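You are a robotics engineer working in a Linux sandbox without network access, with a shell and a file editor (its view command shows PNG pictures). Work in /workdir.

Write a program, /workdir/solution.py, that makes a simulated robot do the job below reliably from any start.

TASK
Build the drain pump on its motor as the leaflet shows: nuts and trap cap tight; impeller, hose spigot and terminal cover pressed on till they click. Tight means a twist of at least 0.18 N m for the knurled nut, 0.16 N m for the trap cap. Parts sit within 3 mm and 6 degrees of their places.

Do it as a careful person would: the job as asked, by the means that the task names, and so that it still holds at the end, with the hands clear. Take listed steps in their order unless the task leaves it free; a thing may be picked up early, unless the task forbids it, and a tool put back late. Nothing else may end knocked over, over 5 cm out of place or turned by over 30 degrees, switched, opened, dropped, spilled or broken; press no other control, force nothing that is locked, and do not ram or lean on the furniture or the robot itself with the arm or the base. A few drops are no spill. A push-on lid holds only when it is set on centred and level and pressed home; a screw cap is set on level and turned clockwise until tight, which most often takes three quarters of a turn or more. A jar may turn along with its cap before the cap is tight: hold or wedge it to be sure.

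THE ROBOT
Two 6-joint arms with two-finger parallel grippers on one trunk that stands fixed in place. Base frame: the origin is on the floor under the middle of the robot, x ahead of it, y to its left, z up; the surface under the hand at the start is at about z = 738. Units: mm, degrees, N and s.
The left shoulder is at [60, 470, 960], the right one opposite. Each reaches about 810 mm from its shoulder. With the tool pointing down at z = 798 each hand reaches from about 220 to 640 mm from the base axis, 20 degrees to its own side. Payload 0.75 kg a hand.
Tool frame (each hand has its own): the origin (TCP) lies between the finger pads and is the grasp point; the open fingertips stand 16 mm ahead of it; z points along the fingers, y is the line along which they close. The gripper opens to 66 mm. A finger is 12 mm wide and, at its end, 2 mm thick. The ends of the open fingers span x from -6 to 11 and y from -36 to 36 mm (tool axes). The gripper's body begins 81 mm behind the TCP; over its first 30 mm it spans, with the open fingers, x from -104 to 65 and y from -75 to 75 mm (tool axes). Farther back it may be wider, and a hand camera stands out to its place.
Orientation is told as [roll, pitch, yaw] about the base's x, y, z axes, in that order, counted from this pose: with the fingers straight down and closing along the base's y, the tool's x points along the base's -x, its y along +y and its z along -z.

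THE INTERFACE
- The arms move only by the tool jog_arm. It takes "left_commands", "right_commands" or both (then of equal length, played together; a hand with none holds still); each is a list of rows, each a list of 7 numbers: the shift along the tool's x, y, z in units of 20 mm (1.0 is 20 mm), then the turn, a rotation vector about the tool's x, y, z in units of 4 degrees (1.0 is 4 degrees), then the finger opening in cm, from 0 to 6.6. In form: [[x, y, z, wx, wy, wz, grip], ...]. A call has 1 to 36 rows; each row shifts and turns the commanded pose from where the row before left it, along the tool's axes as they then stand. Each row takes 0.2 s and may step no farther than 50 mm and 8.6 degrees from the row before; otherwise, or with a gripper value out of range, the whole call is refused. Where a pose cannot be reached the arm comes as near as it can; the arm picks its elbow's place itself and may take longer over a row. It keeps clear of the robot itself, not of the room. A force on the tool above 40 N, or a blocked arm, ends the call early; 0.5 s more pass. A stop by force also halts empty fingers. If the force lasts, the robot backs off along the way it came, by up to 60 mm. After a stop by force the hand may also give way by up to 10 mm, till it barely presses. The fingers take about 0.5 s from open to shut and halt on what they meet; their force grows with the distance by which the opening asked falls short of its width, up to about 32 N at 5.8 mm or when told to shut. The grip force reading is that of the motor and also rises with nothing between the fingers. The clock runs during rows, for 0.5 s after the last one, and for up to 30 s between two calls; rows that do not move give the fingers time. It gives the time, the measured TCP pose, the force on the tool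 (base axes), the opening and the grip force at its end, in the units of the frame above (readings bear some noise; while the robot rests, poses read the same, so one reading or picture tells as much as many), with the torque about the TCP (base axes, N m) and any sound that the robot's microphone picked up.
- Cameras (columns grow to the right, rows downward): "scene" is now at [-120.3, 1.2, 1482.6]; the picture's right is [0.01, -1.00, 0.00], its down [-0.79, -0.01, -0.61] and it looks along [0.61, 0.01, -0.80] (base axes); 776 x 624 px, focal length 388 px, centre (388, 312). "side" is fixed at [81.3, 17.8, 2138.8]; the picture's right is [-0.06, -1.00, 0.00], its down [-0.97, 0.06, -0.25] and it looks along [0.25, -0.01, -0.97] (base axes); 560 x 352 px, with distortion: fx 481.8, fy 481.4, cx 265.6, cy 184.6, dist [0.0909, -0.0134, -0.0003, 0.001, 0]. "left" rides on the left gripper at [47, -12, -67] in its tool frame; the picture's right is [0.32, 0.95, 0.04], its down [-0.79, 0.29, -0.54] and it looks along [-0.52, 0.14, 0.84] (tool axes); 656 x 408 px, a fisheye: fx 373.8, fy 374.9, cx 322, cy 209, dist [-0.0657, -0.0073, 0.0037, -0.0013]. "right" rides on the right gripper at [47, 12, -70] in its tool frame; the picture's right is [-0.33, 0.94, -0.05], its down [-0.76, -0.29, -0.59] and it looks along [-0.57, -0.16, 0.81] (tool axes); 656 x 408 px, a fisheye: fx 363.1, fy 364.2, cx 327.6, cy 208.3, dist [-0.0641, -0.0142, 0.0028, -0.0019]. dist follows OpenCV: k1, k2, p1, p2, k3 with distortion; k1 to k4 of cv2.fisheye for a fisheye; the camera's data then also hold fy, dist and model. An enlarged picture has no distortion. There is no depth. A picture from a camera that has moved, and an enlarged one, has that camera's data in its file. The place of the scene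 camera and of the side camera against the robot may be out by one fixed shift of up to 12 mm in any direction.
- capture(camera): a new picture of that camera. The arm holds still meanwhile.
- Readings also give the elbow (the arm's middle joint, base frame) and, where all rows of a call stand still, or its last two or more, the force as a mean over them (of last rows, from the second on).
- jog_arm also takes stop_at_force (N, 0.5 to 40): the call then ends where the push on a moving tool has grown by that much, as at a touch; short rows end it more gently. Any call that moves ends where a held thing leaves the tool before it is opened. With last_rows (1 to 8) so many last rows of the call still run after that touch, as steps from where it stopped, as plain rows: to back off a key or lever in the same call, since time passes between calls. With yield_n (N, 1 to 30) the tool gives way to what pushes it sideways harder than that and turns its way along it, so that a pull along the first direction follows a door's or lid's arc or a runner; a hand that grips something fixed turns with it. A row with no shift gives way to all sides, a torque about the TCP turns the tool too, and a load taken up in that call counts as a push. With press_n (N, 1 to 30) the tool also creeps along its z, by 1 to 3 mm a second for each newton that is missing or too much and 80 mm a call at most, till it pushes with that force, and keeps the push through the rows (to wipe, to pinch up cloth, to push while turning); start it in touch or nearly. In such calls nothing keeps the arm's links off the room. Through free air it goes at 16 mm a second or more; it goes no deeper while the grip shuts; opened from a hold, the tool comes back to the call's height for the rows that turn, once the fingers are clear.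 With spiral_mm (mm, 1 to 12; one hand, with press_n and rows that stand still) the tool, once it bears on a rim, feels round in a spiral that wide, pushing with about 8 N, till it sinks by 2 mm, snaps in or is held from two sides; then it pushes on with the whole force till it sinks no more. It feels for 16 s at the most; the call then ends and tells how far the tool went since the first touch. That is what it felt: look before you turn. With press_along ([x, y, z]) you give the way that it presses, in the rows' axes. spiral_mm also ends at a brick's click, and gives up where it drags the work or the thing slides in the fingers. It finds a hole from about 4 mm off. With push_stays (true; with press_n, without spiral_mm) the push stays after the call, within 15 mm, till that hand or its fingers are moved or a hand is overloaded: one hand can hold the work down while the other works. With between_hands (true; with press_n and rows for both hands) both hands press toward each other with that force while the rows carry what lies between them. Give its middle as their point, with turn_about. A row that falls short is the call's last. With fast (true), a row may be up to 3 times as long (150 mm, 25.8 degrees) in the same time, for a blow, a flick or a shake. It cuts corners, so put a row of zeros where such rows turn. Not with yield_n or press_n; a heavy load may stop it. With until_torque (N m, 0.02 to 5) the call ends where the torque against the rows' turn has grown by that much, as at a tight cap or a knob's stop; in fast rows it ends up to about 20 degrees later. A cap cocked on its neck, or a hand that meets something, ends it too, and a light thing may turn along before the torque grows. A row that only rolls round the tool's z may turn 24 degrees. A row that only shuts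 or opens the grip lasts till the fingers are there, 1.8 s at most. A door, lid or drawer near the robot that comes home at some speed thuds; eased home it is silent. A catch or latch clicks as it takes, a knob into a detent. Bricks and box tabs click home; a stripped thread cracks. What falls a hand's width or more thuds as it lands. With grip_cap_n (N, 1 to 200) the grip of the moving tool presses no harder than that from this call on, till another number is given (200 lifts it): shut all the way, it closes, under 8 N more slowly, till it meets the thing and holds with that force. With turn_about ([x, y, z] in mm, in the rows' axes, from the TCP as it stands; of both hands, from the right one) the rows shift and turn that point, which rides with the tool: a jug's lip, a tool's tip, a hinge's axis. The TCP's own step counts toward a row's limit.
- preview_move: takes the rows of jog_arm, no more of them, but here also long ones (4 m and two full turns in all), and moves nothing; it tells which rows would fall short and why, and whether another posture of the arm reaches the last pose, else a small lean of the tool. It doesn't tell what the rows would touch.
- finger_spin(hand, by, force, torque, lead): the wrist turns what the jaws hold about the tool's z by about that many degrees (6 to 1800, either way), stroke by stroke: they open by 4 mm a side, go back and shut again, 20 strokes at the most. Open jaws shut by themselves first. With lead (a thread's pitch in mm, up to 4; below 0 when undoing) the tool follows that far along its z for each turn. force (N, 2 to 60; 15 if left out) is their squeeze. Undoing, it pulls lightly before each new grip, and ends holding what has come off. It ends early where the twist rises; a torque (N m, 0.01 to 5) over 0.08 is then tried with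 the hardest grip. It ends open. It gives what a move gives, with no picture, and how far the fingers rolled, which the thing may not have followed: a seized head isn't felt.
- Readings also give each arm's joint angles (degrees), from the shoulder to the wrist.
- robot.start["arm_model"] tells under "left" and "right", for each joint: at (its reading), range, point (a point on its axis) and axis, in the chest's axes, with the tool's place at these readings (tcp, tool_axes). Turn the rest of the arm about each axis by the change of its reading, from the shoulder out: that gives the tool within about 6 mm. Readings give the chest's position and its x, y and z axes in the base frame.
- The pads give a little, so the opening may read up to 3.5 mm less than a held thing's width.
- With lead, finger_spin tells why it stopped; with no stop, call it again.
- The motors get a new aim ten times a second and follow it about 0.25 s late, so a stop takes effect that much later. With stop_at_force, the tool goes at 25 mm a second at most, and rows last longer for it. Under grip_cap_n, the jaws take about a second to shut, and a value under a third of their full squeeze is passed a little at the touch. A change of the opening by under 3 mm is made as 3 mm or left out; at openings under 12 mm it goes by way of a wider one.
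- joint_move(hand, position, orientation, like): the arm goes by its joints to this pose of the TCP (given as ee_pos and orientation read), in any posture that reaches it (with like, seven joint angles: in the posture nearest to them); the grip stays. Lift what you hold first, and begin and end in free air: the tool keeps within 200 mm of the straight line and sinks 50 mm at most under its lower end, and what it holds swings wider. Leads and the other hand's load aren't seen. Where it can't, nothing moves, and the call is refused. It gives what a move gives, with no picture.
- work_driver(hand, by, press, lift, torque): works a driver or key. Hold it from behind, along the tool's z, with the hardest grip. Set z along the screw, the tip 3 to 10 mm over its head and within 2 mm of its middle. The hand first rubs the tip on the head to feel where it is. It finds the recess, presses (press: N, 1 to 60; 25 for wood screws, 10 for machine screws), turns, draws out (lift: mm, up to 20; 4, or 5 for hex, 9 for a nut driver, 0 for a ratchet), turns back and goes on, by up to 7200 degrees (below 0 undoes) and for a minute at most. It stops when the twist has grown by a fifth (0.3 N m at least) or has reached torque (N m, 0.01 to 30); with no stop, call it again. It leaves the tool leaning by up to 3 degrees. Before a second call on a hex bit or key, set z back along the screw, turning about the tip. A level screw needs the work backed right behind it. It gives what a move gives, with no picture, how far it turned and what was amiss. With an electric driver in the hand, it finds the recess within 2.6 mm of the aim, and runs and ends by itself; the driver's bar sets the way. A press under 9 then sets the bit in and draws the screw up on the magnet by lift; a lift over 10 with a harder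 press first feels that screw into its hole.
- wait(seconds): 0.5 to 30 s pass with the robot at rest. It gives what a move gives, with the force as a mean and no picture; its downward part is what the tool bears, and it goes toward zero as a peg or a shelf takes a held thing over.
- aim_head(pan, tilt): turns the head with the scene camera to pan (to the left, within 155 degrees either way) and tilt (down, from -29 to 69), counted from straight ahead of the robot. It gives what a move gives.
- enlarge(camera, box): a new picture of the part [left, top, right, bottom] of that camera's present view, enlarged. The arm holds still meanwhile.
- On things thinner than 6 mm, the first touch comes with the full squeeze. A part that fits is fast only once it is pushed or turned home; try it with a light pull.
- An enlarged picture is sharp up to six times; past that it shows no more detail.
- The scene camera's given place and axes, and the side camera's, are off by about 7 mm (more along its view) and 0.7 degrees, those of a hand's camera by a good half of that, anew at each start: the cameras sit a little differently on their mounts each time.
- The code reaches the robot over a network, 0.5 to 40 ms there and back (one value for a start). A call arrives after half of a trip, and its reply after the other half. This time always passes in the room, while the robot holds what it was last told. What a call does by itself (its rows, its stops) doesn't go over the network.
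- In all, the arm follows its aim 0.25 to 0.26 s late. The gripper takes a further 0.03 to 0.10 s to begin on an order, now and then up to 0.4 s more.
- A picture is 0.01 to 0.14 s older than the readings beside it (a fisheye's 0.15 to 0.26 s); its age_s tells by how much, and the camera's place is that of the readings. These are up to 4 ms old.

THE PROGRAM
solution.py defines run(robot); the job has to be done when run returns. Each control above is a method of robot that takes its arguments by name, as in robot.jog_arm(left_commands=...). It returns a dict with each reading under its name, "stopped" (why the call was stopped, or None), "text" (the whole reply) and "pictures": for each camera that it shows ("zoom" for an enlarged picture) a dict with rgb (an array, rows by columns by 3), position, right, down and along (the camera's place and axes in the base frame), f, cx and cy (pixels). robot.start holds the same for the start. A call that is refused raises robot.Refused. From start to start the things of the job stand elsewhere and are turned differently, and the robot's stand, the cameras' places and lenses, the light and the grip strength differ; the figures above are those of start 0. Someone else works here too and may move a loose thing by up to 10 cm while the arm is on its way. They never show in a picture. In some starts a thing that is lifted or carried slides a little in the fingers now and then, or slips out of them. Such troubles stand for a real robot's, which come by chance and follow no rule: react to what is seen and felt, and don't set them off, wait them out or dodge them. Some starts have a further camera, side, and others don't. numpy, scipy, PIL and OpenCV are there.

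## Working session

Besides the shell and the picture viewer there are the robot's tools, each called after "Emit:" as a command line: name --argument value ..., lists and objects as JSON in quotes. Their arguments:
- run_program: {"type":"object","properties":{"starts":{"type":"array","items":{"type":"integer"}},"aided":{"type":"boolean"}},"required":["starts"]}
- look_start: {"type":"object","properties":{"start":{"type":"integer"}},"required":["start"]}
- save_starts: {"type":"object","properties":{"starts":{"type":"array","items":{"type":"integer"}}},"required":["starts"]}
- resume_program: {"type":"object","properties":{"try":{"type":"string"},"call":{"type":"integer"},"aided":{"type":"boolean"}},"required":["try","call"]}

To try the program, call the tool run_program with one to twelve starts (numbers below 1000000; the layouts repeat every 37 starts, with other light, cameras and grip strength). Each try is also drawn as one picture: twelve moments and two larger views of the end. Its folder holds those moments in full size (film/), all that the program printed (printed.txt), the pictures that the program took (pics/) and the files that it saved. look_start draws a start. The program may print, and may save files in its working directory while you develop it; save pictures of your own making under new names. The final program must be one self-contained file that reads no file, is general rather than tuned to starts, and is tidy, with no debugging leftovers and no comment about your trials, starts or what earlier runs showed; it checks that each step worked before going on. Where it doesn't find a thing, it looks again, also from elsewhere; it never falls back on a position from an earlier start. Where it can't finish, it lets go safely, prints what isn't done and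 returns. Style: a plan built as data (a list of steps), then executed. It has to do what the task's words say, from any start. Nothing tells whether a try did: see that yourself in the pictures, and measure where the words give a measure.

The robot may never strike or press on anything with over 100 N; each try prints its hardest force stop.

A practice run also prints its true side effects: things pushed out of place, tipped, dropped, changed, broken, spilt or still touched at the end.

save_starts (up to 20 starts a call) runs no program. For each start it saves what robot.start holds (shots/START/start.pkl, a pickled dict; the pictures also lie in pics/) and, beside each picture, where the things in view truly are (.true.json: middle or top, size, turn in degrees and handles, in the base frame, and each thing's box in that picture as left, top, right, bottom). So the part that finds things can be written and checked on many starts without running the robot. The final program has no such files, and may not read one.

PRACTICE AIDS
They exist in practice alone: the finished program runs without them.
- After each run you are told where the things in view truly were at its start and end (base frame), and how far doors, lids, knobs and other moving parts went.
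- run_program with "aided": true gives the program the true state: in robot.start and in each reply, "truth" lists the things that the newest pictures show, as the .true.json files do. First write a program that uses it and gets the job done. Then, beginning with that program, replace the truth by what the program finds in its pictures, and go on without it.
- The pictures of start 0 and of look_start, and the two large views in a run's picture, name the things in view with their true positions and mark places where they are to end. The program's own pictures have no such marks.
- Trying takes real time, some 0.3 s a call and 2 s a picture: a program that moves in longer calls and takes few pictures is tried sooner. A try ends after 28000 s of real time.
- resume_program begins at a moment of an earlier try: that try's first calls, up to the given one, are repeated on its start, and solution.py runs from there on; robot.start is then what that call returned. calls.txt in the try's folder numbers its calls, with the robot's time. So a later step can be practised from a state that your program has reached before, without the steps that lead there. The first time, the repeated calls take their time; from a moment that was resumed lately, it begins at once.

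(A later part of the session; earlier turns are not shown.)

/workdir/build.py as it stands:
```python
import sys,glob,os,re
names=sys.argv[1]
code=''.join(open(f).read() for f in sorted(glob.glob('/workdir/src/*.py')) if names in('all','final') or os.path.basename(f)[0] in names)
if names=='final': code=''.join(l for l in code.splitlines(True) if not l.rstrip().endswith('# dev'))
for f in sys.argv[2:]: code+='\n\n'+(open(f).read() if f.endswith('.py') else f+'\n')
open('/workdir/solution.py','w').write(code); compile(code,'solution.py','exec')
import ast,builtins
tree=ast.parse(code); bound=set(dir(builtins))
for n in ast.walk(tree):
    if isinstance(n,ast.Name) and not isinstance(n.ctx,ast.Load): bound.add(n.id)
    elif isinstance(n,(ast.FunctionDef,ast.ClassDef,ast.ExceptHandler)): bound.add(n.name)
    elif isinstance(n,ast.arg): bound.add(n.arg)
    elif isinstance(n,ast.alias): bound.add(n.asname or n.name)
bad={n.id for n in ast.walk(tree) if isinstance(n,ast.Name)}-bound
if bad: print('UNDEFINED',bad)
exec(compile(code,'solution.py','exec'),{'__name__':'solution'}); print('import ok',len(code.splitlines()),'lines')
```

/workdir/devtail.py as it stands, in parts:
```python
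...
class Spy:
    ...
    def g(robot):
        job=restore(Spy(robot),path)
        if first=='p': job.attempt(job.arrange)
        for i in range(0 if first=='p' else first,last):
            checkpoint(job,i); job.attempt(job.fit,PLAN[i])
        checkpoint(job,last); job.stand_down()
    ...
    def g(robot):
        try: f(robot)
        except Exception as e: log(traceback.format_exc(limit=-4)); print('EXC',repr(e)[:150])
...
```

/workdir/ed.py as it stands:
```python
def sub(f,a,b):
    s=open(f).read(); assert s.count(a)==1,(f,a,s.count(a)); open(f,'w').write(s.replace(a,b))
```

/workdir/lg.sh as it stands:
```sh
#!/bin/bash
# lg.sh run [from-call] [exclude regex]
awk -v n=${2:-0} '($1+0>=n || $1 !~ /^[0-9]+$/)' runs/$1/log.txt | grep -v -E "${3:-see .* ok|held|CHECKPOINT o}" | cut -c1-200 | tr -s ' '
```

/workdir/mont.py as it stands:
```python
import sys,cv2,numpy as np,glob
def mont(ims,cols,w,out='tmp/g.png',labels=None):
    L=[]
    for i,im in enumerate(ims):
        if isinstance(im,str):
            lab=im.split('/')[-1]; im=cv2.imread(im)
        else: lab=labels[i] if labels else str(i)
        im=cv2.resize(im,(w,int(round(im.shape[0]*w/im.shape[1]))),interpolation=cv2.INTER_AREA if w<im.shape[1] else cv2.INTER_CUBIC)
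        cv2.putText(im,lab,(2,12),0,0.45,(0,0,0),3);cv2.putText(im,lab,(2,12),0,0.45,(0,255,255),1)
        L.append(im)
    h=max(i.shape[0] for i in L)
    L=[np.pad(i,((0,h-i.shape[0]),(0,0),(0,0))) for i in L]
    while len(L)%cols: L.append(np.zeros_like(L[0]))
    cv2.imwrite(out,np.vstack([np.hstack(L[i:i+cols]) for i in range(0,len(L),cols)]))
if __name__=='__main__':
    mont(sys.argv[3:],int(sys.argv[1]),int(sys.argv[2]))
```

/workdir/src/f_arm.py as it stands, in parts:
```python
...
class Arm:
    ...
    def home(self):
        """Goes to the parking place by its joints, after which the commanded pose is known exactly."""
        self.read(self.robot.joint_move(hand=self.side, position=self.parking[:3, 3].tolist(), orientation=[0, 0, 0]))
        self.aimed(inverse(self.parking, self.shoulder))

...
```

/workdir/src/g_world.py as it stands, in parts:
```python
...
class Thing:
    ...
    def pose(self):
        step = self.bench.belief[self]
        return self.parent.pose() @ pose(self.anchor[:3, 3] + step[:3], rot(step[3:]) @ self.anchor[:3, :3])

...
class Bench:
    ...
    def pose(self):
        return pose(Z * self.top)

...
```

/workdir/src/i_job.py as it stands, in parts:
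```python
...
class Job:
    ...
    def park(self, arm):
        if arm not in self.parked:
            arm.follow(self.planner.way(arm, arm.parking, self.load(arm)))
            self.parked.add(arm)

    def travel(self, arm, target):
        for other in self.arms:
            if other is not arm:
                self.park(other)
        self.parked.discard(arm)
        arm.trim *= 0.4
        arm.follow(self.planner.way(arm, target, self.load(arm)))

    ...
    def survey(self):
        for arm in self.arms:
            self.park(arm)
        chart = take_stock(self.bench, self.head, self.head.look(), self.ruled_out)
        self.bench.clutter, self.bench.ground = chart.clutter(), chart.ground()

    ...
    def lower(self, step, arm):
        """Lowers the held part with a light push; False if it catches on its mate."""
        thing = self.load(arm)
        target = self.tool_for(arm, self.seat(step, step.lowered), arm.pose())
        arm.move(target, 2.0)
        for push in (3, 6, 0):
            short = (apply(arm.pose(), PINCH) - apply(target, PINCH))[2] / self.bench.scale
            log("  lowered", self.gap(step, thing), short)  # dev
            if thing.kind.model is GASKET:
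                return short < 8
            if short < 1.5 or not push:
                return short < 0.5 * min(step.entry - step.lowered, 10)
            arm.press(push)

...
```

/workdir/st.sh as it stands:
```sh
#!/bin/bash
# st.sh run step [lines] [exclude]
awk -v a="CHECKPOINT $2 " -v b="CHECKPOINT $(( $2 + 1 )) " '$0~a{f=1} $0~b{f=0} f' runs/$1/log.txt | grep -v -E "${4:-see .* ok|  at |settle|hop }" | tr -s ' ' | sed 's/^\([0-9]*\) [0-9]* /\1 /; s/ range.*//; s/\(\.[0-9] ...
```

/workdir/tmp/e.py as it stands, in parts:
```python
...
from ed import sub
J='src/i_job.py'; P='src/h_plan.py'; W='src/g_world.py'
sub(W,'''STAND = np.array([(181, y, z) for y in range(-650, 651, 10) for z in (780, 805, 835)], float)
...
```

```bash
cd /workdir && ./st.sh 056_start8 11 400 | grep -E "lowered|TROUB" | awk 'NR%3==0' | head -12; python - <<'E'
from ed import sub
sub('src/i_job.py',"return short < 0.5 * min(step.entry - step.lowered, 10)","return short < 0.5 * min(step.entry - step.lowered, 10) + 0.55 * step.pitch")
E
python build.py all devtail.py "run=guarded(resumed('/workdir/runs/056_start9/cp/4.pkl',4,6))"; ./st.sh 056_start10 12 400 "see .* ok|  at |hop " | head -30
```

```text
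844 lowered [0.1 0.0 8.3] 2.89
852 lowered [-0.1 0.1 8.3] 2.96
861 lowered [0.0 0.1 8.5] 3.14
871 lowered [-0.2 0.2 8.4] 3.04
881 lowered [-0.8 0.1 8.6] 3.2
891 lowered [-0.0 0.4 8.9] 3.54
934 lowered [0.4 0.2 8.8] 3.47
944 lowered [0.2 0.1 8.7] 3.32
954 lowered [ 1.5 -0.5 9.9] 4.63
962 lowered [-0.9 0.3 8.1] 2.71
import ok 1946 lines
996 CHECKPOINT 12 call 996
996 take terminal cover right 0 180 (12, 22, 3.0, 0, 0, 0)
1002 settle 1 [ 0.8 -0.2 -0.4] [ 0.1 -0.0 -0.0 -0.0 0.0 0.1]
1003 settle 0 [ 0.1 -0.5 -0.0] [ 0.1 -0.0 -0.0 -0.0 0.0 0.1]
1004 width 21.6 22.6 22.8
1008 held [ 2.2 -0.1 22.3 ] [ 0.4 0.1 -57.2]
1009 settle 1 [0.7 0.0 0.0] [ 0.0 -0.0 0.1 -0.0 -0.0 0.0]
1013 take terminal cover left 20 90 (14, 22, 3.0, 0, 0, 0)
1022 settle 4 [ 0.1 -0.7 0.9] [ 0.1 -0.0 -0.3 -0.3 0.0 0.0]
1023 settle 0 [-0.1 1.7 -2.2] [ 0.1 -0.0 -0.3 -0.3 0.0 0.0]
1024 width 36.0 37.0 22.8
1028 held [ 5.5 -0.6 20.3] [-14.4 1.7 -55.4]
1029 settle 1 [ 0.1 0.7 -1.1] [ 0.0 -0.0 -0.1 -0.1 0.0 -0.0]
1031 held [ 3.3 -0.3 21.9] [-12.1 0.6 -56. ]
1033 settle 1 [ 0.2 -0.3 1.0] [ 0.0 -0.0 -0.1 -0.1 0.0 0.2]
1034 lowered [-1.1 -1.1 7.0] 5.54
1035 lowered [-1.1 -1.1 6.9] 5.44
1036 lowered [-1.1 -1.6 5.6] 4.15
1040 held [ 2.7 -0.1 21.7] [ -9.3 0.6 -56.5]
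1041 settle 1 [-0.4 -0.2 0.4] [ 0.0 0.0 -0.1 -0.1 0.0 0.2]
1042 lowered [-1.0 -0.0 6.1] 4.69
1043 lowered [-1.2 -0.1 6.0] 4.57
1044 lowered [-1.2 -0.7 5.3 ] 3.85
1048 held [ 2.0 -0.0 21.4] [ -6.2 0.4 -56.9]
1049 settle 1 [ 0.1 0.0 -0.3] [ 0.1 -0. -0.1 -0.2 0. 0.2]
1050 lowered [-0.8 -0.4 6.4] 5.0
1051 lowered [-1.0 -0.6 6.4] 4.95
1052 lowered [-1.0 -1.6 4.6 ] 3.16
1056 held [ 1.6 0.0 20.2 ] [ -1.3 0.1 -57.2]
1059 settle 3 [-0.5 0.5 -0.1] [ 0.1 -0.0 -0.0 -0.2 0.0 0.1]
```

Emit:
resume_program --try "056_start9" --call 319 --aided true

```text
start 9: the program ran to its end; ended at 869 s after 261 calls; force stops 0; side effects: none; picture: runs/057_start9/film.png
truly, at the start (base frame, mm): pump motor middle [426.0, -41.0, 789.0], turned -93.0 degrees; magnet rotor middle [396.0, 230.0, 765.0], turned -138.0 degrees; shaft seal middle [296.0, 420.0, 742.0]; gasket ring middle [435.0, 402.0, 739.0]; pump housing middle [490.0, 173.0, 771.0], turned -7.0 degrees; check valve middle [310.0, 19.0, 747.0], turned -77.0 degrees; coin strainer middle [315.0, -353.0, 754.0], turned -161.0 degrees; impeller middle [317.0, -415.0, 745.0], turned -141.0 degrees; knurled nut middle [558.0, -189.0, 743.0], turned 113.0 degrees; knurled nut middle [367.0, 260.0, 743.0], turned -93.0 degrees; knurled nut middle [550.0, -328.0, 743.0], turned -21.0 degrees; hose spigot middle [490.0, -397.0, 751.0], turned 49.0 degrees; trap cap middle [464.0, -197.0, 749.0], turned -131.0 degrees; terminal cover middle [378.0, -201.0, 744.0], turned 60.0 degrees; rotor block middle [355.0, 154.0, 744.0], turned -55.0 degrees
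truly, at the end (base frame, mm): pump motor middle [382.0, -110.0, 789.0], turned -103.0 degrees; magnet rotor middle [393.0, -113.0, 780.0], turned -120.0 degrees; shaft seal middle [392.0, -114.0, 789.0]; gasket ring middle [393.0, -114.0, 790.0]; pump housing middle [404.0, -121.0, 821.0], turned -103.0 degrees; check valve middle [524.0, -489.0, 747.0], turned 88.0 degrees; coin strainer middle [315.0, -353.0, 754.0], turned -161.0 degrees; impeller middle [393.0, -113.0, 811.0], turned -148.0 degrees; knurled nut middle [558.0, -189.0, 743.0], turned 113.0 degrees; knurled nut middle [367.0, 260.0, 743.0], turned -93.0 degrees; knurled nut middle [448.0, -126.0, 838.0], turned 103.0 degrees; hose spigot middle [490.0, -397.0, 751.0], turned 49.0 degrees; trap cap middle [416.0, -489.0, 749.0], turned -100.0 degrees; terminal cover middle [416.0, -319.0, 744.0], turned 120.0 degrees
Trouble: the left arm was stopped in row 6 (left hand): the held thing left the tool; the commanded pose is now the measured one.
```

```bash
cd /workdir && ./lg.sh 057_start9 0 "see .* ok|twist|regrip| at " | head -60 | cut -c1-190
```

```text
319 0 CHECKPOINT 4 call 319
319 0 take housing left 28 30 (75.3, 48, 3.0, 0, 0, 0)
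325 526 settle 1 [ 0.16 -0.18 -1.44] [ 0.01 -0.04 -0.02 -0.07 0.04 0.11]
326 528 settle 0 [-0.19 0.08 -0.76] [ 0.01 -0.04 -0.02 -0.07 0.04 0.11]
327 529 width 44.0 45.03 32.8
329 533 ! jog_arm {'stopped': 'stopped in row 6 (left hand): the held thing left the tool; the commanded pose is now the measured one', 'stopped in row 6 (left hand)': 'the held thing left t
329 533 TROUBLE the left arm was stopped in row 6 (left hand): the held thing left the tool; the commanded pose is now the measured one
330 533 MOVED housing [453.0, 96.0, 773.0] tilt 4 by 138.24
344 544 found housing 1.53 [447.16 78.29 769.49] 0.0
348 553 take housing left 40 15 (75.3, 48, 3.0, 0, 0, 0)
353 561 settle 1 [ 0.19 -0.68 0.53] [-0. -0.03 0.19 0.03 -0.04 0.01]
354 563 settle 0 [-0.67 0.3 -1.44] [-0. -0.03 0.19 0.03 -0.04 0.01]
355 564 width 42.9 45.04 33.0
359 574 held [47.12 -0.04 63.31] [-36.69 0.11 -44.01]
361 578 settle 2 [-0.61 0.58 -0.68] [ 0.03 -0.23 0.07 -0.32 -0.02 0.05]
363 579 held [47.16 -0.04 63.3 ] [-36.71 0.11 -43.99]
370 591 settle 6 [-0.07 0.62 -0.16] [-0.01 -0.41 0.14 -0.45 -0.33 0.08]
371 595 lowered [0.76 0.55 4.4 ] 4.7
372 596 lowered [-1.2 -0.21 -0.21] -0.22
378 602 seated True [-1.21 -0.39 0.07] 0.26
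382 607 seated True [-1.25 -0.48 0.04] 0.31
382 607 TRUTH housing [-0.7 -0.6 -0.9] tilt 0 yaw -106.0 motor [377.0, -112.0] -106.0
382 607 CHECKPOINT 5 call 382
382 607 take knurled nut right 0 45 (12.5, 25, 0, 0, 0, 0)
391 625 settle 4 [ 0.65 -0.03 -2.92] [ 0.28 -0.7 0.7 -0.19 -0.63 0.34]
392 626 settle 0 [1.47 0.9 0.51] [ 0.28 -0.7 0.7 -0.19 -0.63 0.34]
393 628 width 22.2 23.46 32.8
397 635 held [ 1.54 0.06 21.61] [ -0.29 0.04 -57.3 ]
403 646 settle 6 [-0.92 0.57 -0.98] [ 0.42 -0.7 0.66 -0.34 -0.44 0.52]
405 647 held [ 1.58 0.1 21.49] [ -0.15 -0.17 -57.3 ]
408 652 settle 2 [-0.27 0.07 -0.33] [ 0.43 -0.7 0.7 -0.39 -0.43 0.45]
409 653 lowered [-0.85 0.09 6.13] 0.53
419 665 settle 0 [-0.21 0.07 -1.2 ] [ 0.43 -0.7 0.7 -0.39 -0.43 0.45]
432 683 settle 2 [ 1.01 0.48 -0.19] [ 0.5 -0.7 0.7 -0.42 -0.44 0.49]
451 711 settle 8 [ 0.41 1.86 -0.6 ] [ 0.4 -0.7 0.7 -0.27 -0.49 0.45]
465 731 settle 3 [ 0.15 0.83 -0.19] [ 0.4 -0.69 0.67 -0.41 -0.45 0.35]
485 761 settle 8 [2.27 1.72 1.56] [ 0.43 -0.7 0.68 -0.35 -0.49 0.32]
508 787 settle 6 [ 1.14 0.62 -1.21] [ 0.36 -0.7 0.7 -0.35 -0.35 0.42]
514 796 settle 2 [-0.32 -0.08 0.31] [ 0.43 -0.7 0.7 -0.31 -0.65 0.53]
558 842 settle 8 [ 2.43 1.45 -0.04] [ 0.49 -0.69 0.67 -0.34 -0.37 0.34]
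571 854 seated True [-0.02 0.59 0.97] 0.37
575 860 seated True [-0. -0.09 -0.27] 0.14
575 860 TRUTH knurled nut [ 0.8 -0.3 -0.8] tilt 0 yaw 103.0 motor [382.0, -110.0] -103.0
575 860 CHECKPOINT 6 call 575
```

```bash
cd /workdir && python - <<'E'
from ed import sub
sub('src/i_job.py',"""        self.parked.discard(arm)
        arm.trim *= 0.4
""","""        if arm in self.parked:
            # A stop of the other arm may have moved this one's commanded pose.
            arm.home()
            self.parked.remove(arm)
        arm.trim *= 0.4
""")
sub('src/i_job.py',"""            self.park(arm)
            arm.home()
        return places""","""            self.park(arm)
        return places""")
E
./st.sh 056_start10 12 400 "see .* ok|  at |hop |settle" | awk '/lowered/{c++; if(c%3)next} {print}' | tail -n +14 | head -60; for s in 4 7 8 9; do ./st.sh 056_start$s 12 400 "see .* ok|  at |hop |settle|width|push" | tail -n 16 | grep -E "take|lowered|TRUTH" | tr '\n' ';' | cut -c1-700; echo; done
```

```text
1056 held [ 1.6 0.0 20.2 ] [ -1.3 0.1 -57.2]
1062 lowered [-0.0 -0.5 5.7] 4.26
1066 held [ 1.5 0.1 19.6 ] [ 0.3 -0.2 -57.2]
1072 lowered [0.6 0.5 5.9] 4.46
1076 held [ 1.6 0.1 19.4] [ 0.4 -0.2 -57.2]
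1081 lowered [ 0.7 -0.9 6.2] 4.74
1083 TROUBLE the terminal cover does not go in
1106 take terminal cover left 20 90 (14, 22, 3.0, 0, 0, 0)
1115 width 36.0 37.0 23.1
1119 held [ 5.0 0.1 21.5 ] [-13.8 -0.9 -55.6 ]
1122 held [ 3.7 0.0 22.7 ] [-12.7 -1.0 -55.8]
1131 lowered [-0.6 -1.2 5.6] 4.17
1135 held [ 3.4 0.1 22.6] [-11.4 -1.1 -56.1]
1139 lowered [0.2 0.1 5.3] 3.87
1143 held [ 3.2 0.1 22.6] [-10.8 -1.2 -56.2]
1147 lowered [-1.2 -1.0 5.1] 3.68
1151 held [ 3.0 0.2 22.1] [ -8.8 -1.2 -56.6 ]
1160 lowered [-0.3 -0.5 5.2] 3.81
1164 held [ 3.0 0.3 21.5] [ -7.1 -1.4 -56.8]
1169 lowered [ 0.2 -0.8 6.4 ] 4.93
1173 held [ 2.8 0.3 21.4] [ -6.6 -1.6 -56.8]
1178 lowered [-0.4 -0.5 5.4] 4.03
1180 TROUBLE the terminal cover does not go in
1203 take terminal cover left 20 90 (14, 22, 3.0, 0, 0, 0)
1212 width 36.0 37.0 22.7
1216 held [ 7.2 -0. 21.5] [-20.2 -0.0 -53.5]
1219 held [ 7.3 -0.1 21.4] [-20.3 0.0 -53.5]
1223 lowered [-0.2 -1.4 5.8] 4.32
1227 held [ 6.6 0.0 21.6] [-18.9 -0.1 -54.0]
1231 push 4 [ 0.3 2.3 14.0] [-14.3, 7.4, 10.6]
1232 push 6 [ 0.4 2.1 13.7] [3.3, -4.4, 17.3]
1233 ! jog_arm {'heard': 'snap'}
1233 push 8 [ 0.3 2.7 12.6] [2.5, -5.0, 21.5]
1239 seated True [0.1 1.0 0.9] 5.51
1243 see 167 terminal cover NO 0.8 147 [-0.9 -1.1 -1.8 -4.9 0.1 0.7]
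1243 seated False [0.1 1.0 0.9] 5.49
1243 TRUTH terminal cover [ 0.6 0. -0.2] tilt 0 yaw -86.0 motor [401.0, 137.0] 95.0
1094 take terminal cover left 20 270 (14, 22, 3.0, 0, 0, 0);1111 lowered [0.1 0.5 1.8] 0.61;1123 TRUTH terminal cover [-0.2 0.2 0.2] tilt 0 yaw 57.0 motor [344.0, -105.0] -123.0;

1026 take terminal cover right 20 270 (14, 22, 3.0, 0, 0, 0);1048 lowered [-0.0 1.0 2.0] 0.74;1061 TRUTH terminal cover [-0.1 0.7 0.6] tilt 0 yaw 133.0 motor [414.0, 123.0] -47.0;

1072 take terminal cover right 20 270 (14, 22, 3.0, 0, 0, 0);1088 lowered [0.4 0.3 2. ] 0.84;1099 TRUTH terminal cover [-0. 0.4 -0.1] tilt 0 yaw -145.0 motor [391.0, -150.0] 34.0;

1194 take terminal cover right -20 270 (14, 22, 3.0, 0, 0, 0);1216 lowered [-0.0 -0.1 5.9] 5.01;1217 lowered [ 0.1 -0.1 5.8 ] 4.88;1218 lowered [ 0.3 -0.5 5.5] 4.63;1226 lowered [ 0.5 -0.2 1.5] 0.38;1239 TRUTH terminal cover [0.3 0.2 0.7] tilt 0 yaw -109.0 motor [376.0, -117.0] -109.0;
```

```bash
cd /workdir; grep -n "A stop of the other" src/i_job.py; ./lg.sh 056_start10 1020 "motor|housing|settle| at |lowered" | grep -E "see|take" | cut -c1-110 | head -30
```

```text
49:            # A stop of the other arm may have moved this one's commanded pose.
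1028 1401 see 143 terminal cover ok 0.85 119 [ 0.8 0.2 0.7 5.1 -2. -1.8] range -0.98 Arm 105
1031 1404 see 144 terminal cover ok 0.8 121 [-0.9 3.6 -2.2 2.4 2.5 2.6] range 3.97 Arm 105
1040 1415 see 145 terminal cover ok 0.8 125 [-0.3 0.6 0.1 2.9 0.3 0.6] range 0.04 Arm 107
1048 1423 see 146 terminal cover ok 0.81 124 [-0.1 0.7 0.4 3.2 0.3 0.1] range -0.15 Arm 107
1056 1432 see 147 terminal cover ok 0.84 126 [-0.2 0.1 1.6 5. 0.7 0.1] range -1.64 Arm 107
1066 1444 see 148 terminal cover ok 0.84 125 [-0.1 -0.1 0.8 1.7 0.7 0. ] range -0.89 Arm 106
1076 1456 see 149 terminal cover ok 0.84 126 [-0. -0.1 0.2 0.1 0.1 0. ] range -0.22 Arm 106
1102 1491 see 150 rotor block ok 0.83 129 [ 0.6 -0.3 -0.8 -0.8 0. -0.1] range 0.11 Bench 912
1102 1491 see 150 terminal cover ok 0.71 63 [-2.2 0.9 -1. 0.6 1.7 -0.9] range 0.23 Bench 875
1106 1498 take terminal cover left 20 90 (14, 22, 3.0, 0, 0, 0)
1110 1504 see 152 terminal cover ok 0.78 310 [ 0.9 -0.6 -0.4 -0.1 -0.1 -0.1] range -0.14 Bench 132
1119 1522 see 153 terminal cover ok 0.86 120 [-0.1 1.4 0.1 6.1 0.7 1. ] range 0.25 Arm 105
1122 1525 see 154 terminal cover ok 0.79 121 [ 0.1 2.1 -1.5 1.1 0.1 0.1] range 2.47 Arm 106
1135 1542 see 155 terminal cover ok 0.81 125 [-0.2 0.5 -0.1 1.4 0.1 -0.3] range 0.23 Arm 108
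1143 1550 see 156 terminal cover ok 0.82 124 [-0. 0.2 -0. 0.6 0. -0.3] range 0.08 Arm 108
1151 1559 see 157 terminal cover ok 0.82 124 [-0.1 -0. 0.7 2.1 0.1 -0. ] range -0.76 Arm 108
1164 1576 see 158 terminal cover ok 0.83 124 [-0.1 -0.2 0.8 1.7 0.4 0.5] range -0.89 Arm 107
1173 1587 see 159 terminal cover ok 0.8 124 [-0.1 0.1 0.1 0.5 0.5 0.4] range -0.04 Arm 107
1199 1622 see 160 rotor block ok 0.83 129 [ 0.6 -0.3 -0.8 -0.8 -0. -0.1] range 0.11 Bench 912
1199 1622 see 160 terminal cover ok 0.71 63 [-2.5 -1.5 -1.3 0.9 1.1 0.3] range 0.17 Bench 875
1203 1629 take terminal cover left 20 90 (14, 22, 3.0, 0, 0, 0)
1207 1635 see 162 terminal cover ok 0.77 308 [ 1.2 -0.8 0.1 -0.2 -0.1 -0.2] range -0.5 Bench 133
1216 1653 see 163 terminal cover ok 0.82 120 [-0.1 -0.9 0.4 -1. 0.5 0.2] range -0.84 Arm 106
1219 1656 see 164 terminal cover ok 0.81 124 [ 0.1 -0.2 0.1 -0.1 -0.2 -0.3] range -0.21 Arm 105
1227 1664 see 165 terminal cover ok 0.71 124 [-0.2 1. -0.2 1.6 0.3 0.4] range 0.67 Arm 105
1239 1678 see 166 terminal cover ok 0.84 140 [ 0.1 1.3 0.5 5.7 0.1 -1. ] range -0.11 Thing 135
1243 1684 see 167 terminal cover NO 0.83 147 [-0.9 -1.1 -1.8 -4.9 0.1 0.7] range 0.92 Thing 232
```

```bash
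cd /workdir && python mont.py 2 640 runs/056_start10/v/143.jpg runs/056_start10/v/144.jpg runs/056_start10/v/148.jpg runs/056_start10/v/164.jpg
```

```text
(no output)
```

View /workdir/tmp/g.png

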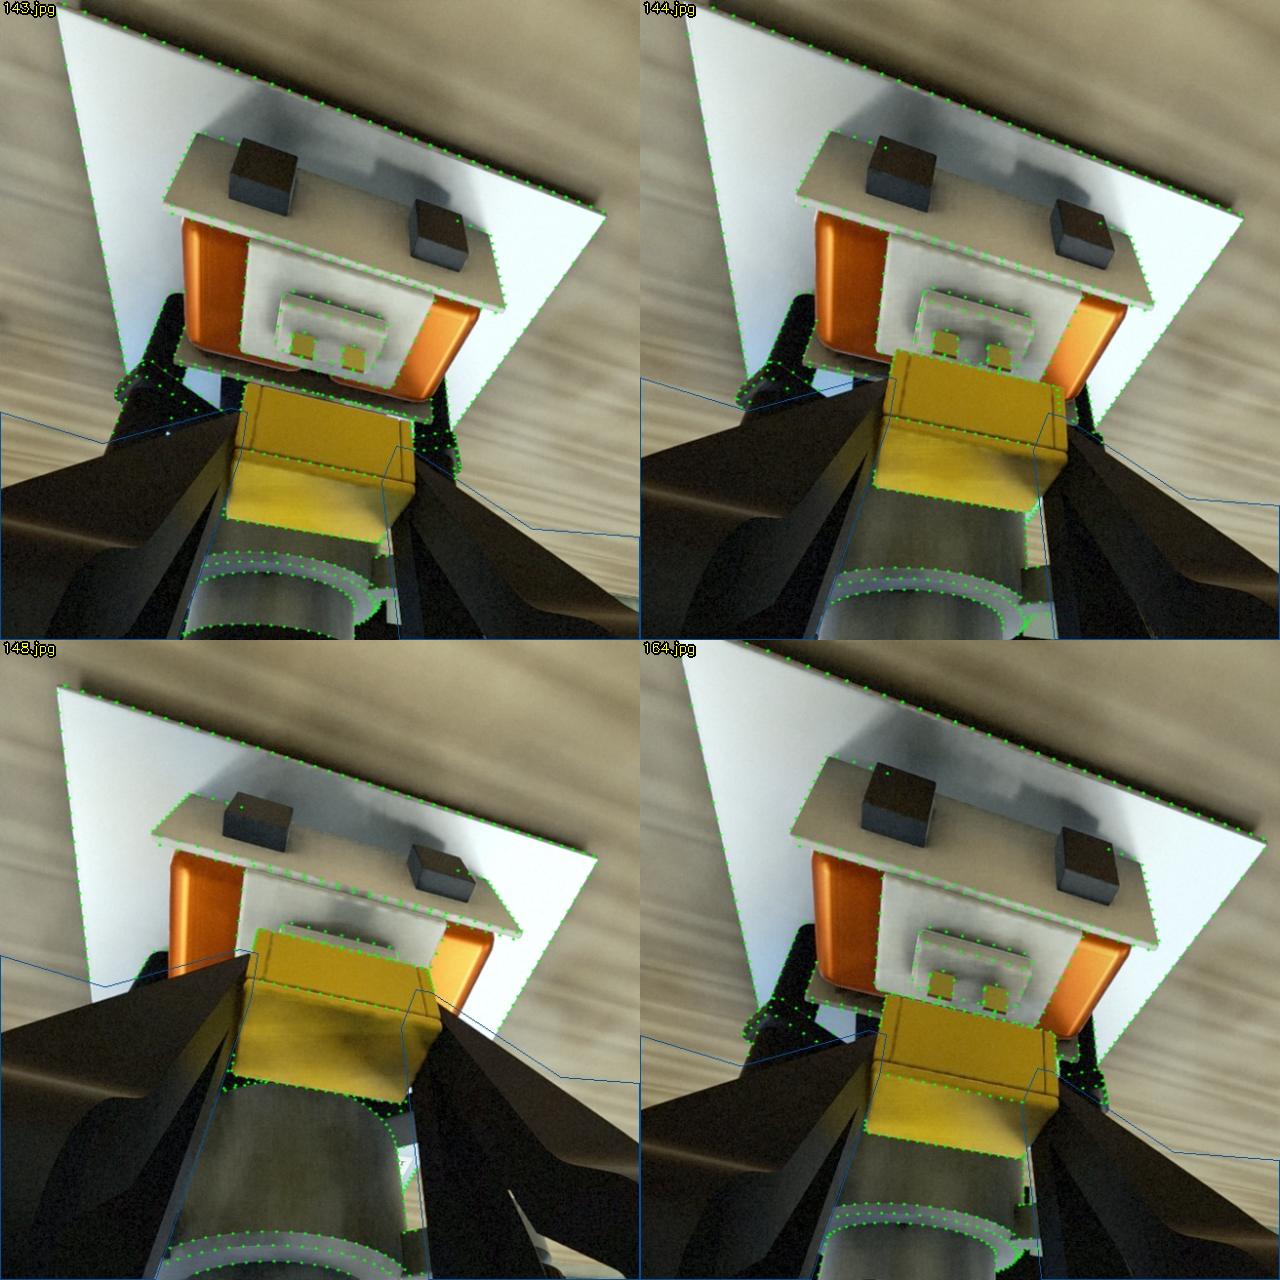

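```bash
cd /workdir && cat src/b_vision.py src/e_est.py
```

```text
# ---------------------------------------------------------------- solid models

class Model:
    """Turned solids (x, y, outline as (radius, height) pairs, counter-clockwise) and boxes
    (x0, x1, y0, y1, z0, z1, yaw). Blockers are boxes that only hide, lines are bare edges."""

    def __init__(self, lathes=(), boxes=(), blockers=(), lines=()):
        cones = [(x, y, *a, *b) for x, y, outline in lathes for a, b in zip(outline, outline[1:])]
        cones = np.array(cones, float).reshape(-1, 6)
        flat = np.abs(cones[:, 3] - cones[:, 5]) < 1e-2
        self.discs, self.cones = cones[flat], cones[~flat]
        self.circles = list(dict.fromkeys((x, y, r, z) for x, y, outline in lathes for r, z in outline if r > 0))
        self.boxes = [np.array(box, float) for box in (*boxes, *blockers)]
        self.lines = [(np.array(a, float), np.array(b, float)) for a, b in lines]
        for box in boxes:
            corners = np.array(list(itertools.product(box[0:2], box[2:4], box[4:6]))) @ rot(Z * box[6]).T
            self.lines += [(corners[i], corners[i | bit]) for i in range(8) for bit in (1, 2, 4) if not i & bit]
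        cloud = [self.edges(np.array([0, 0, 1e4]), 5.0)[0]]
        for x, y, r0, z0, r1, z1 in self.cones:
            for share in np.linspace(0, 1, int(abs(z1 - z0) / 9) + 2)[1:-1]:
                ring = np.linspace(0, 2 * math.pi, int(r0) + 3, endpoint=False)
                cloud.append([(r0 + share * (r1 - r0)) * toward(a) + (x, y, z0 + share * (z1 - z0)) for a in ring])
        self.cloud = np.vstack(cloud)
        self.height, self.radius = self.cloud[:, 2].max(), np.hypot(*self.cloud[:, :2].T).max()

    def edges(self, eye, step):
        """Points and directions along all creases and along the outlines seen from the eye."""
        points, tangents = [], []
        for x, y, r, z in self.circles:
            a = np.linspace(0, 2 * math.pi, max(10, int(6.28 * r / step + 0.37)), endpoint=False) + z
            points.append(np.c_[x + r * np.cos(a), y + r * np.sin(a), 0 * a + z])
            tangents.append(np.c_[-np.sin(a), np.cos(a), 0 * a])
        lines = list(self.lines)
        for x, y, r0, z0, r1, z1 in self.cones:
            cosine = (r0 + (r1 - r0) * (eye[2] - z0) / (z1 - z0)) / (math.hypot(eye[0] - x, eye[1] - y) + 1e-9)
            if abs(cosine) < 0.97 and abs(z1 - z0) > 2.5:
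                for sign in (-1, 1):
                    out = toward(heading(eye - (x, y, 0)) + sign * math.acos(cosine))
                    lines.append(((r0 + 0.01) * out + (x, y, z0), (r1 + 0.01) * out + (x, y, z1)))
        for a, b in lines:
            count = int(norm(b - a) / step + 0.37)
            points.append(a + np.outer((np.arange(count) + 0.5) / max(count, 1), b - a))
            tangents.append(np.tile(unit(b - a), (count, 1)))
        return np.vstack(points), np.vstack(tangents)

    def first_hit(self, eye, points):
        """Share of the way from the eye to each point at which the model is first met."""
        d = points - eye
        d[np.abs(d) < 1e-9] = 1e-9
        dx, dy, dz = d[:, :1], d[:, 1:2], d[:, 2:]
        best = np.full(len(d), np.inf)
        if len(self.discs):
            x, y, r0, z0, r1, _ = self.discs.T
            t = (z0 - eye[2]) / dz
            rr = (eye[0] - x + t * dx) ** 2 + (eye[1] - y + t * dy) ** 2
            best = np.where((t > 0) & ((rr - r0 ** 2) * (rr - r1 ** 2) <= 0), t, np.inf).min(1)
        if len(self.cones):
            x, y, r0, z0, r1, z1 = self.cones.T
            k = (r1 - r0) / (z1 - z0)
            ex, ey, er = eye[0] - x, eye[1] - y, r0 + k * (eye[2] - z0)
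            a = dx ** 2 + dy ** 2 - (k * dz) ** 2 + 1e-12
            b = ex * dx + ey * dy - er * k * dz
            gap = b * b - a * (ex ** 2 + ey ** 2 - er ** 2)
            root = np.sqrt(np.abs(gap))
            for t in ((-b - root) / a, (-b + root) / a):
                z = eye[2] + t * dz
                best = np.minimum(best, np.where((gap > 0) & (t > 0) & ((z - z0) * (z - z1) <= 0), t, np.inf).min(1))
        for box in self.boxes:
            r = rot(Z * box[6])
            way = d @ r + 1e-12
            low, high = (box[0:6:2] - eye @ r) / way, (box[1:6:2] - eye @ r) / way
            near, far = np.minimum(low, high).max(1), np.maximum(low, high).min(1)
            best = np.minimum(best, np.where((near < far) & (near > 0), near, np.inf))
        return best

    def hides(self, eye, points):
        return self.first_hit(eye, points) < 1 - 0.25 / np.linalg.norm(points - eye, axis=1)


# ---------------------------------------------------------------- pictures and edge fitting

Fit = namedtuple("Fit", "pose information support count")


class View:
    """An undistorted picture. All poses in here are in the camera's frame."""
    BINS = 8

    def __init__(self, picture):
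        self.rgb = picture["rgb"]
        self.f, self.centre = float(picture["f"]), np.array([picture["cx"], picture["cy"]], float) - 0.5
        u, _, vt = np.linalg.svd(np.c_[picture["right"], picture["down"], picture["along"]])
        self.told = pose(picture["position"], u @ vt)
        self.size = np.array(self.rgb.shape[1::-1])
        self.free = np.ones(self.rgb.shape[:2], np.uint8)
        tone = cv2.GaussianBlur(self.rgb.astype(np.float32), (0, 0), 0.8)
        self.tone = np.sqrt((tone + 6) / (np.percentile(tone[::8, ::8], 90) + 30))
        self._distances = None

    def project(self, points):
        return self.f * points[..., :2] / np.maximum(points[..., 2:], 1.0) + self.centre

    def ray(self, pixels):
        flat = (np.asarray(pixels, float) - self.centre) / self.f
        return np.concatenate([flat, np.ones_like(flat[..., :1])], -1)

    def shows(self, points):
        uv = self.project(points)
        inside = (points[:, 2] > 5) & (uv > 3).all(1) & (uv < self.size - 4).all(1)
        uv = np.clip(uv, 0, self.size - 1).astype(int)
        return inside & (self.free[uv[:, 1], uv[:, 0]] > 0)

    def distances(self):
        """For each edge direction, the distance in pixels to the nearest clear edge, at half size."""
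        if self._distances is None:
            half = cv2.resize(self.tone, None, fx=0.5, fy=0.5, interpolation=cv2.INTER_AREA)
            gx, gy = cv2.Sobel(half, -1, 1, 0), cv2.Sobel(half, -1, 0, 1)
            best = (gx ** 2 + gy ** 2).argmax(2)[..., None]
            gx, gy = (np.take_along_axis(g, best, 2)[..., 0] for g in (gx, gy))
            edge = cv2.Canny((gx * 1000).astype(np.int16), (gy * 1000).astype(np.int16), 170, 330, L2gradient=True) > 0
            angle = np.arctan2(gy, gx) / math.pi * self.BINS
            self._distances = 2 * np.stack([
                cv2.distanceTransform(np.uint8(~(edge & (np.abs(wrap(angle - k, self.BINS)) < 0.95))), cv2.DIST_L2, 3)
                for k in range(self.BINS)]).clip(0, 500)
        return self._distances

    def samples(self, model, where, others, spacing):
        """Visible edge points of the model: pixels, normals and the pixels' change with a twist."""
        eye = inv(where)[:3, 3]
        points, tangents = model.edges(eye, spacing * norm(eye) / self.f)
        for test in [lambda p: ~self.shows(apply(where, p)), lambda p: model.hides(eye, p)] + [
                lambda p, m=m, t=inv(t): m.hides(t[:3, 3], apply(t @ where, p)) for m, t in others]:
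            keep = ~test(points)
            points, tangents = points[keep], tangents[keep]
        seen = apply(where, points)
        uv = self.project(seen)
        along = unit(self.project(seen + 0.01 * tangents @ where[:3, :3].T) - uv)
        moves = [np.tile(axis, (len(points), 1)) for axis in (X, Y, Z)] + [np.cross(axis, points) for axis in (X, Y, Z)]
        moves = np.stack(moves, 1) @ where[:3, :3].T
        change = (self.project(seen[:, None] + 1e-4 * moves) - uv[:, None]) * 1e4
        return uv, np.c_[-along[:, 1], along[:, 0]], change

    def edges_across(self, uv, normals, reach, count=4):
        """The strongest edges along each normal: their offsets and weights."""
        steps = np.arange(-reach - 2, reach + 3, dtype=np.float32)
        along = np.c_[normals[:, 1], -normals[:, 0]]
        strips = [cv2.remap(self.tone, ((uv + k * along)[:, None] + steps[None, :, None] * normals[:, None]).astype(np.float32),
                            None, cv2.INTER_LINEAR, borderMode=cv2.BORDER_REPLICATE) for k in (-2.5, -1, 1, 2.5)]
        mean = sum(strips) / 4
        slope = np.linalg.norm(mean[:, 2:] - mean[:, :-2], axis=2)
        slant = np.linalg.norm(strips[2] - strips[1], axis=2)[:, 2:-2]
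        left, mid, right = slope[:, :-2], slope[:, 1:-1], slope[:, 2:]
        strength = np.where((mid > left) & (mid >= right) & (slant < 0.5 * mid + 0.01) & (mid > 0.03), mid, 0)
        offsets = steps[2:-2] + np.clip(0.5 * (left - right) / (left - 2 * mid + right - 1e-9), -0.5, 0.5)
        top = np.argsort(-strength, 1)[:, :count]
        strength = np.take_along_axis(strength, top, 1)
        return np.take_along_axis(offsets, top, 1), strength ** 2 / (strength ** 2 + 0.12 ** 2)

    def search(self, model, where, spread, others=(), tries=2500):
        """Likely poses round `where`; the columns of spread are twists of one standard deviation."""
        uv, normals, change = self.samples(model, where, others, 7)
        if len(uv) < 12:
            return where
        random = np.random.default_rng(0)
        some = random.permutation(len(uv))[:220]
        uv, normals = uv[some], normals[some]
        change = np.einsum("nkc,kj->jnc", change[some], spread).reshape(spread.shape[1], -1)
        bins = np.round(np.arctan2(normals[:, 1], normals[:, 0]) / math.pi * self.BINS).astype(int) % self.BINS
        maps = self.distances()
        axes, gains, _ = np.linalg.svd(change / math.sqrt(len(uv)), full_matrices=False)
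        crowd = random.normal(size=(tries, len(gains))) * 1.2
        crowd[0] = 0
        width = max(gains[0] * 0.3, 3.0)
        while True:
            at = ((uv.ravel() + crowd @ change) * 0.5 + 0.25).astype(np.int32)
            gap = maps[bins, at[:, 1::2].clip(0, maps.shape[1] - 1), at[:, 0::2].clip(0, maps.shape[2] - 1)]
            score = (1 / (1 + (gap / np.float32(width)) ** 2)).mean(1) - 0.002 * (crowd ** 2).sum(1)
            best = crowd[np.argsort(-score)[:30]]
            if width < 2.5:
                return where @ twist(spread @ best[0])
            jitter = random.normal(size=(30, 25, len(gains))) * np.minimum(0.45 * width / (gains + 1e-9), 0.6)
            jitter[:, 0] = 0
            crowd = (best[:, None] + jitter @ axes.T).reshape(-1, len(gains))
            width *= 0.72

    def refine(self, model, where, spread, others=(), start=None, widths=(4.0, 2.0, 1.1)):
        """Least-squares fit of the model's edges to the picture's, with `where` and spread as the prior."""
        state = np.zeros(spread.shape[1])
        if start is not None:
            state = np.linalg.lstsq(spread, untwist(inv(where) @ start), rcond=None)[0]
        for width in widths:
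            uv, normals, change = self.samples(model, where @ twist(spread @ state), others, 3 + 1.5 * width)
            if len(uv) < 12:
                return Fit(where, np.zeros((6, 6)), 0.0, 0)
            offsets, strength = self.edges_across(uv, normals, int(3 * width + 1))
            full = np.einsum("nkc,nc->nk", change, normals)
            slope, step = full @ spread, np.zeros(len(state))
            trust = min(1.0, 60 / len(uv)) / (0.6 * width) ** 2
            for _ in range(6):
                miss = offsets - (slope @ step)[:, None]
                near = strength * np.exp(-0.5 * (miss / width) ** 2)
                weights = near / (near.sum(1, keepdims=True) + 0.25)
                weight = trust * weights.sum(1)
                step += np.linalg.solve(slope.T @ (slope * weight[:, None]) + np.eye(len(state)),
                                        trust * slope.T @ (weights * miss).sum(1) - state - step)
            state += step
        support = float(((np.abs(miss) < 1.6) * np.sqrt(strength)).max(1).mean())
        return Fit(where @ twist(spread @ state), full.T @ (full * weight[:, None]), support, len(uv))

    def find(self, model, where, spread, others=()):
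        """The better of the fits that begin at the expected pose and at the searched one."""
        starts = [None, self.search(model, where, spread, others)]
        return max((self.refine(model, where, spread, others, start) for start in starts), key=lambda fit: fit.support)


def spread_about(frame, shifts, turns):
    """Twists of a model that is uncertain by shifts (mm) along and turns (degrees) about the axes
    of `frame`, a pose in the model's own frame."""
    axes, origin = frame[:3, :3].T, frame[:3, 3]
    columns = [np.r_[axis * size, 0, 0, 0] for axis, size in zip(axes, np.broadcast_to(shifts, 3)) if size]
    columns += [np.r_[np.cross(origin, axis), axis] * size * DEG for axis, size in zip(axes, np.broadcast_to(turns, 3)) if size]
    return np.array(columns).T


# ---------------------------------------------------------------- what is known, and how well

class Belief:
    """One Kalman filter over the errors of arms and cameras and the places of the things."""

    def __init__(self):
        self.state, self.covariance, self.slots = np.zeros(0), np.zeros((0, 0)), {}

    def __getitem__(self, key):
        return self.state[self.slots[key]]

    def reset(self, key, value, deviation):
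        if key not in self.slots:
            self.slots[key] = len(self.state) + np.arange(len(deviation))
            self.state = np.r_[self.state, np.zeros(len(deviation))]
            self.covariance = np.pad(self.covariance, (0, len(deviation)))
        at = self.slots[key]
        self.state[at] = value
        self.covariance[at] = self.covariance[:, at] = 0
        self.loosen(key, deviation)

    def deviation(self, key):
        return np.sqrt(self.covariance.diagonal()[self.slots[key]])

    def loosen(self, key, deviation):
        self.covariance[self.slots[key], self.slots[key]] += np.square(deviation)

    def fade(self, key, share, deviation):
        at = self.slots[key]
        self.state[at] *= share
        self.covariance[at] *= share
        self.covariance[:, at] *= share
        self.loosen(key, np.multiply(deviation, math.sqrt(1 - share ** 2)))

    def _slope(self, predict, keys):
        back, slope = inv(predict()), np.zeros((6, len(self.state)))
        for i in np.concatenate([self.slots[key] for key in keys]):
            self.state[i] += 1e-5
            slope[:, i] = untwist(back @ predict()) * 1e5
            self.state[i] -= 1e-5
        return slope

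    def spread(self, predict, keys):
        """Twists of one standard deviation of a predicted pose."""
        slope = self._slope(predict, keys)
        sizes, axes = np.linalg.eigh(slope @ self.covariance @ slope.T)
        return axes * np.sqrt(np.maximum(sizes, 1e-12))

    def update(self, predict, keys, fit, size, blur=0.16):
        """Takes in the fitted pose of a model of this size that is true to `blur` mm, unless it contradicts the belief."""
        sizes, axes = np.linalg.eigh(fit.information)
        whiten, before = (axes * np.sqrt(np.maximum(sizes, 0))).T, self.state.copy()
        errors = blur * whiten @ np.c_[np.diag([0.5, 0.5, 1.0, *[0.7 / size] * 3]), np.r_[inv(fit.pose)[:3, 3] / size, 0, 0, 0]]
        noise = np.eye(6) + errors @ errors.T
        for _ in range(4):
            slope = whiten @ self._slope(predict, keys)
            miss = whiten @ untwist(inv(predict()) @ fit.pose) + slope @ (self.state - before)
            weight = np.linalg.inv(slope @ self.covariance @ slope.T + noise)
            gain = self.covariance @ slope.T @ weight
            step = before + gain @ miss - self.state
            self.state += step
            if norm(slope @ step) < 30:
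                break
        if miss @ weight @ miss > 45:
            self.state = before
            return False
        keep = np.eye(len(before)) - gain @ slope
        self.covariance = keep @ self.covariance @ keep.T + gain @ noise @ gain.T
        return True
```

```bash
cd /workdir && ls runs/056_start10/pics | tail -14 | tr '\n' ' '; cat dev.py | head -40
```

```text
899_zoom.json 899_zoom.png 912_zoom.json 912_zoom.png 920_zoom.json 920_zoom.png 944_zoom.json 944_zoom.png 947_zoom.json 947_zoom.png 987_zoom.json 987_zoom.png 990_zoom.json 990_zoom.png import pickle,cv2,numpy as np,glob
from mont import mont
np.set_printoptions(precision=2,suppress=True,linewidth=170)
def load(s,run='004'):
    D=pickle.load(open(f'runs/{run}_start{s}/data.pkl','rb'))
    for d in D:
        if 'pic' in d: d['pic']['rgb']=cv2.imdecode(d['pic']['rgb'],1)
    return D
def bgr(p,g=1): 
    im=(p['rgb'] if isinstance(p,dict) else p)[:,:,::-1].copy()
    return (255*(im/255.)**g).astype(np.uint8) if g!=1 else im
def tru(T,n): return [t for t in T if t['name']==n][0]
def pproj(c,P):
    d=np.array(P)-c['position']; return np.stack([c['cx']+c['f']*d@c['right']/(d@c['along']),c['cy']+c['f']*d@c['down']/(d@c['along'])],-1)
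import os
def src(*names):
    return '\n'.join(open(f).read() for f in sorted(glob.glob('/workdir/src/*.py')) if not names or os.path.basename(f)[0] in names)
def overlay(view,items,g=0.6,k=1,crop=None,others=()):
    im=bgr(view.rgb,g)
    U=[view.samples(m,T,others,5/k)[0] for m,T in items]
    o=np.zeros(2)
    if crop and len(U[0]):
        lo=np.maximum(U[0].min(0)-crop,0).astype(int); hi=(U[0].max(0)+crop).astype(int); im=im[lo[1]:hi[1],lo[0]:hi[0]]; o=lo
    im=cv2.resize(im,None,fx=k,fy=k,interpolation=cv2.INTER_CUBIC)
    for uv,c in zip(U,[(0,255,0),(255,0,255),(0,255,255),(255,255,0)]*9):
        for p in (uv-o+0.5)*k-0.5: cv2.circle(im,(int(p[0]*16),int(p[1]*16)),12,c,-1,cv2.LINE_AA,4)
    return im
```

```bash
cd /workdir && ls runs/056_start10/pics | grep png | sort -n | tail -32 | tr '\n' ' '; cat > t10.py <<'E'
import cv2,numpy as np,sys
ims=[]
for f in sys.argv[1:]:
    im=cv2.imread(f); h=cv2.cvtColor(im,cv2.COLOR_BGR2HSV)
    m=((h[...,0]>19)&(h[...,0]<32)&(h[...,1]>170)).astype(np.uint8); n,l,st,c=cv2.connectedComponentsWithStats(m)
    i=1+st[1:,4].argmax(); x,y,w,hh=st[i,:4]; r=max(w,hh)//2+25; cx,cy=x+w//2,y+hh//2
    crop=cv2.getRectSubPix(im,(2*r,2*r),(float(cx),float(cy)))
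    ims.append(cv2.resize(crop,(520,520),interpolation=cv2.INTER_CUBIC))
cv2.imwrite('tmp/g.png',np.hstack(ims))
E
P=runs/056_start10/pics; python t10.py $P/1207_zoom.png $P/1219_zoom.png $P/1239_zoom.png
```

```text
1143_scene.png 1155_scene.png 1156_zoom.png 1157_zoom.png 1158_zoom.png 1159_zoom.png 1160_zoom.png 1161_zoom.png 1165_zoom.png 1169_zoom.png 1178_zoom.png 1181_zoom.png 1194_zoom.png 1202_zoom.png 1210_zoom.png 1224_zoom.png 1233_zoom.png 1241_scene.png 1253_scene.png 1254_zoom.png 1255_zoom.png 1256_zoom.png 1257_zoom.png 1258_zoom.png 1259_zoom.png 1263_zoom.png 1267_zoom.png 1276_zoom.png 1279_zoom.png 1287_zoom.png 1299_zoom.png 1303_zoom.png [ WARN:0@0.007] global loadsave.cpp:275 findDecoder imread_('runs/056_start10/pics/1207_zoom.png'): can't open/read file: check file path/integrity
Traceback (most recent call last):
  File "/workdir/t10.py", line 4, in <module>
    im=cv2.imread(f); h=cv2.cvtColor(im,cv2.COLOR_BGR2HSV)
                        ~~~~~~~~~~~~^^^^^^^^^^^^^^^^^^^^^^
cv2.error: OpenCV(4.12.0) /io/opencv/modules/imgproc/src/color.cpp:199: error: (-215:Assertion failed) !_src.empty() in function 'cvtColor'
```

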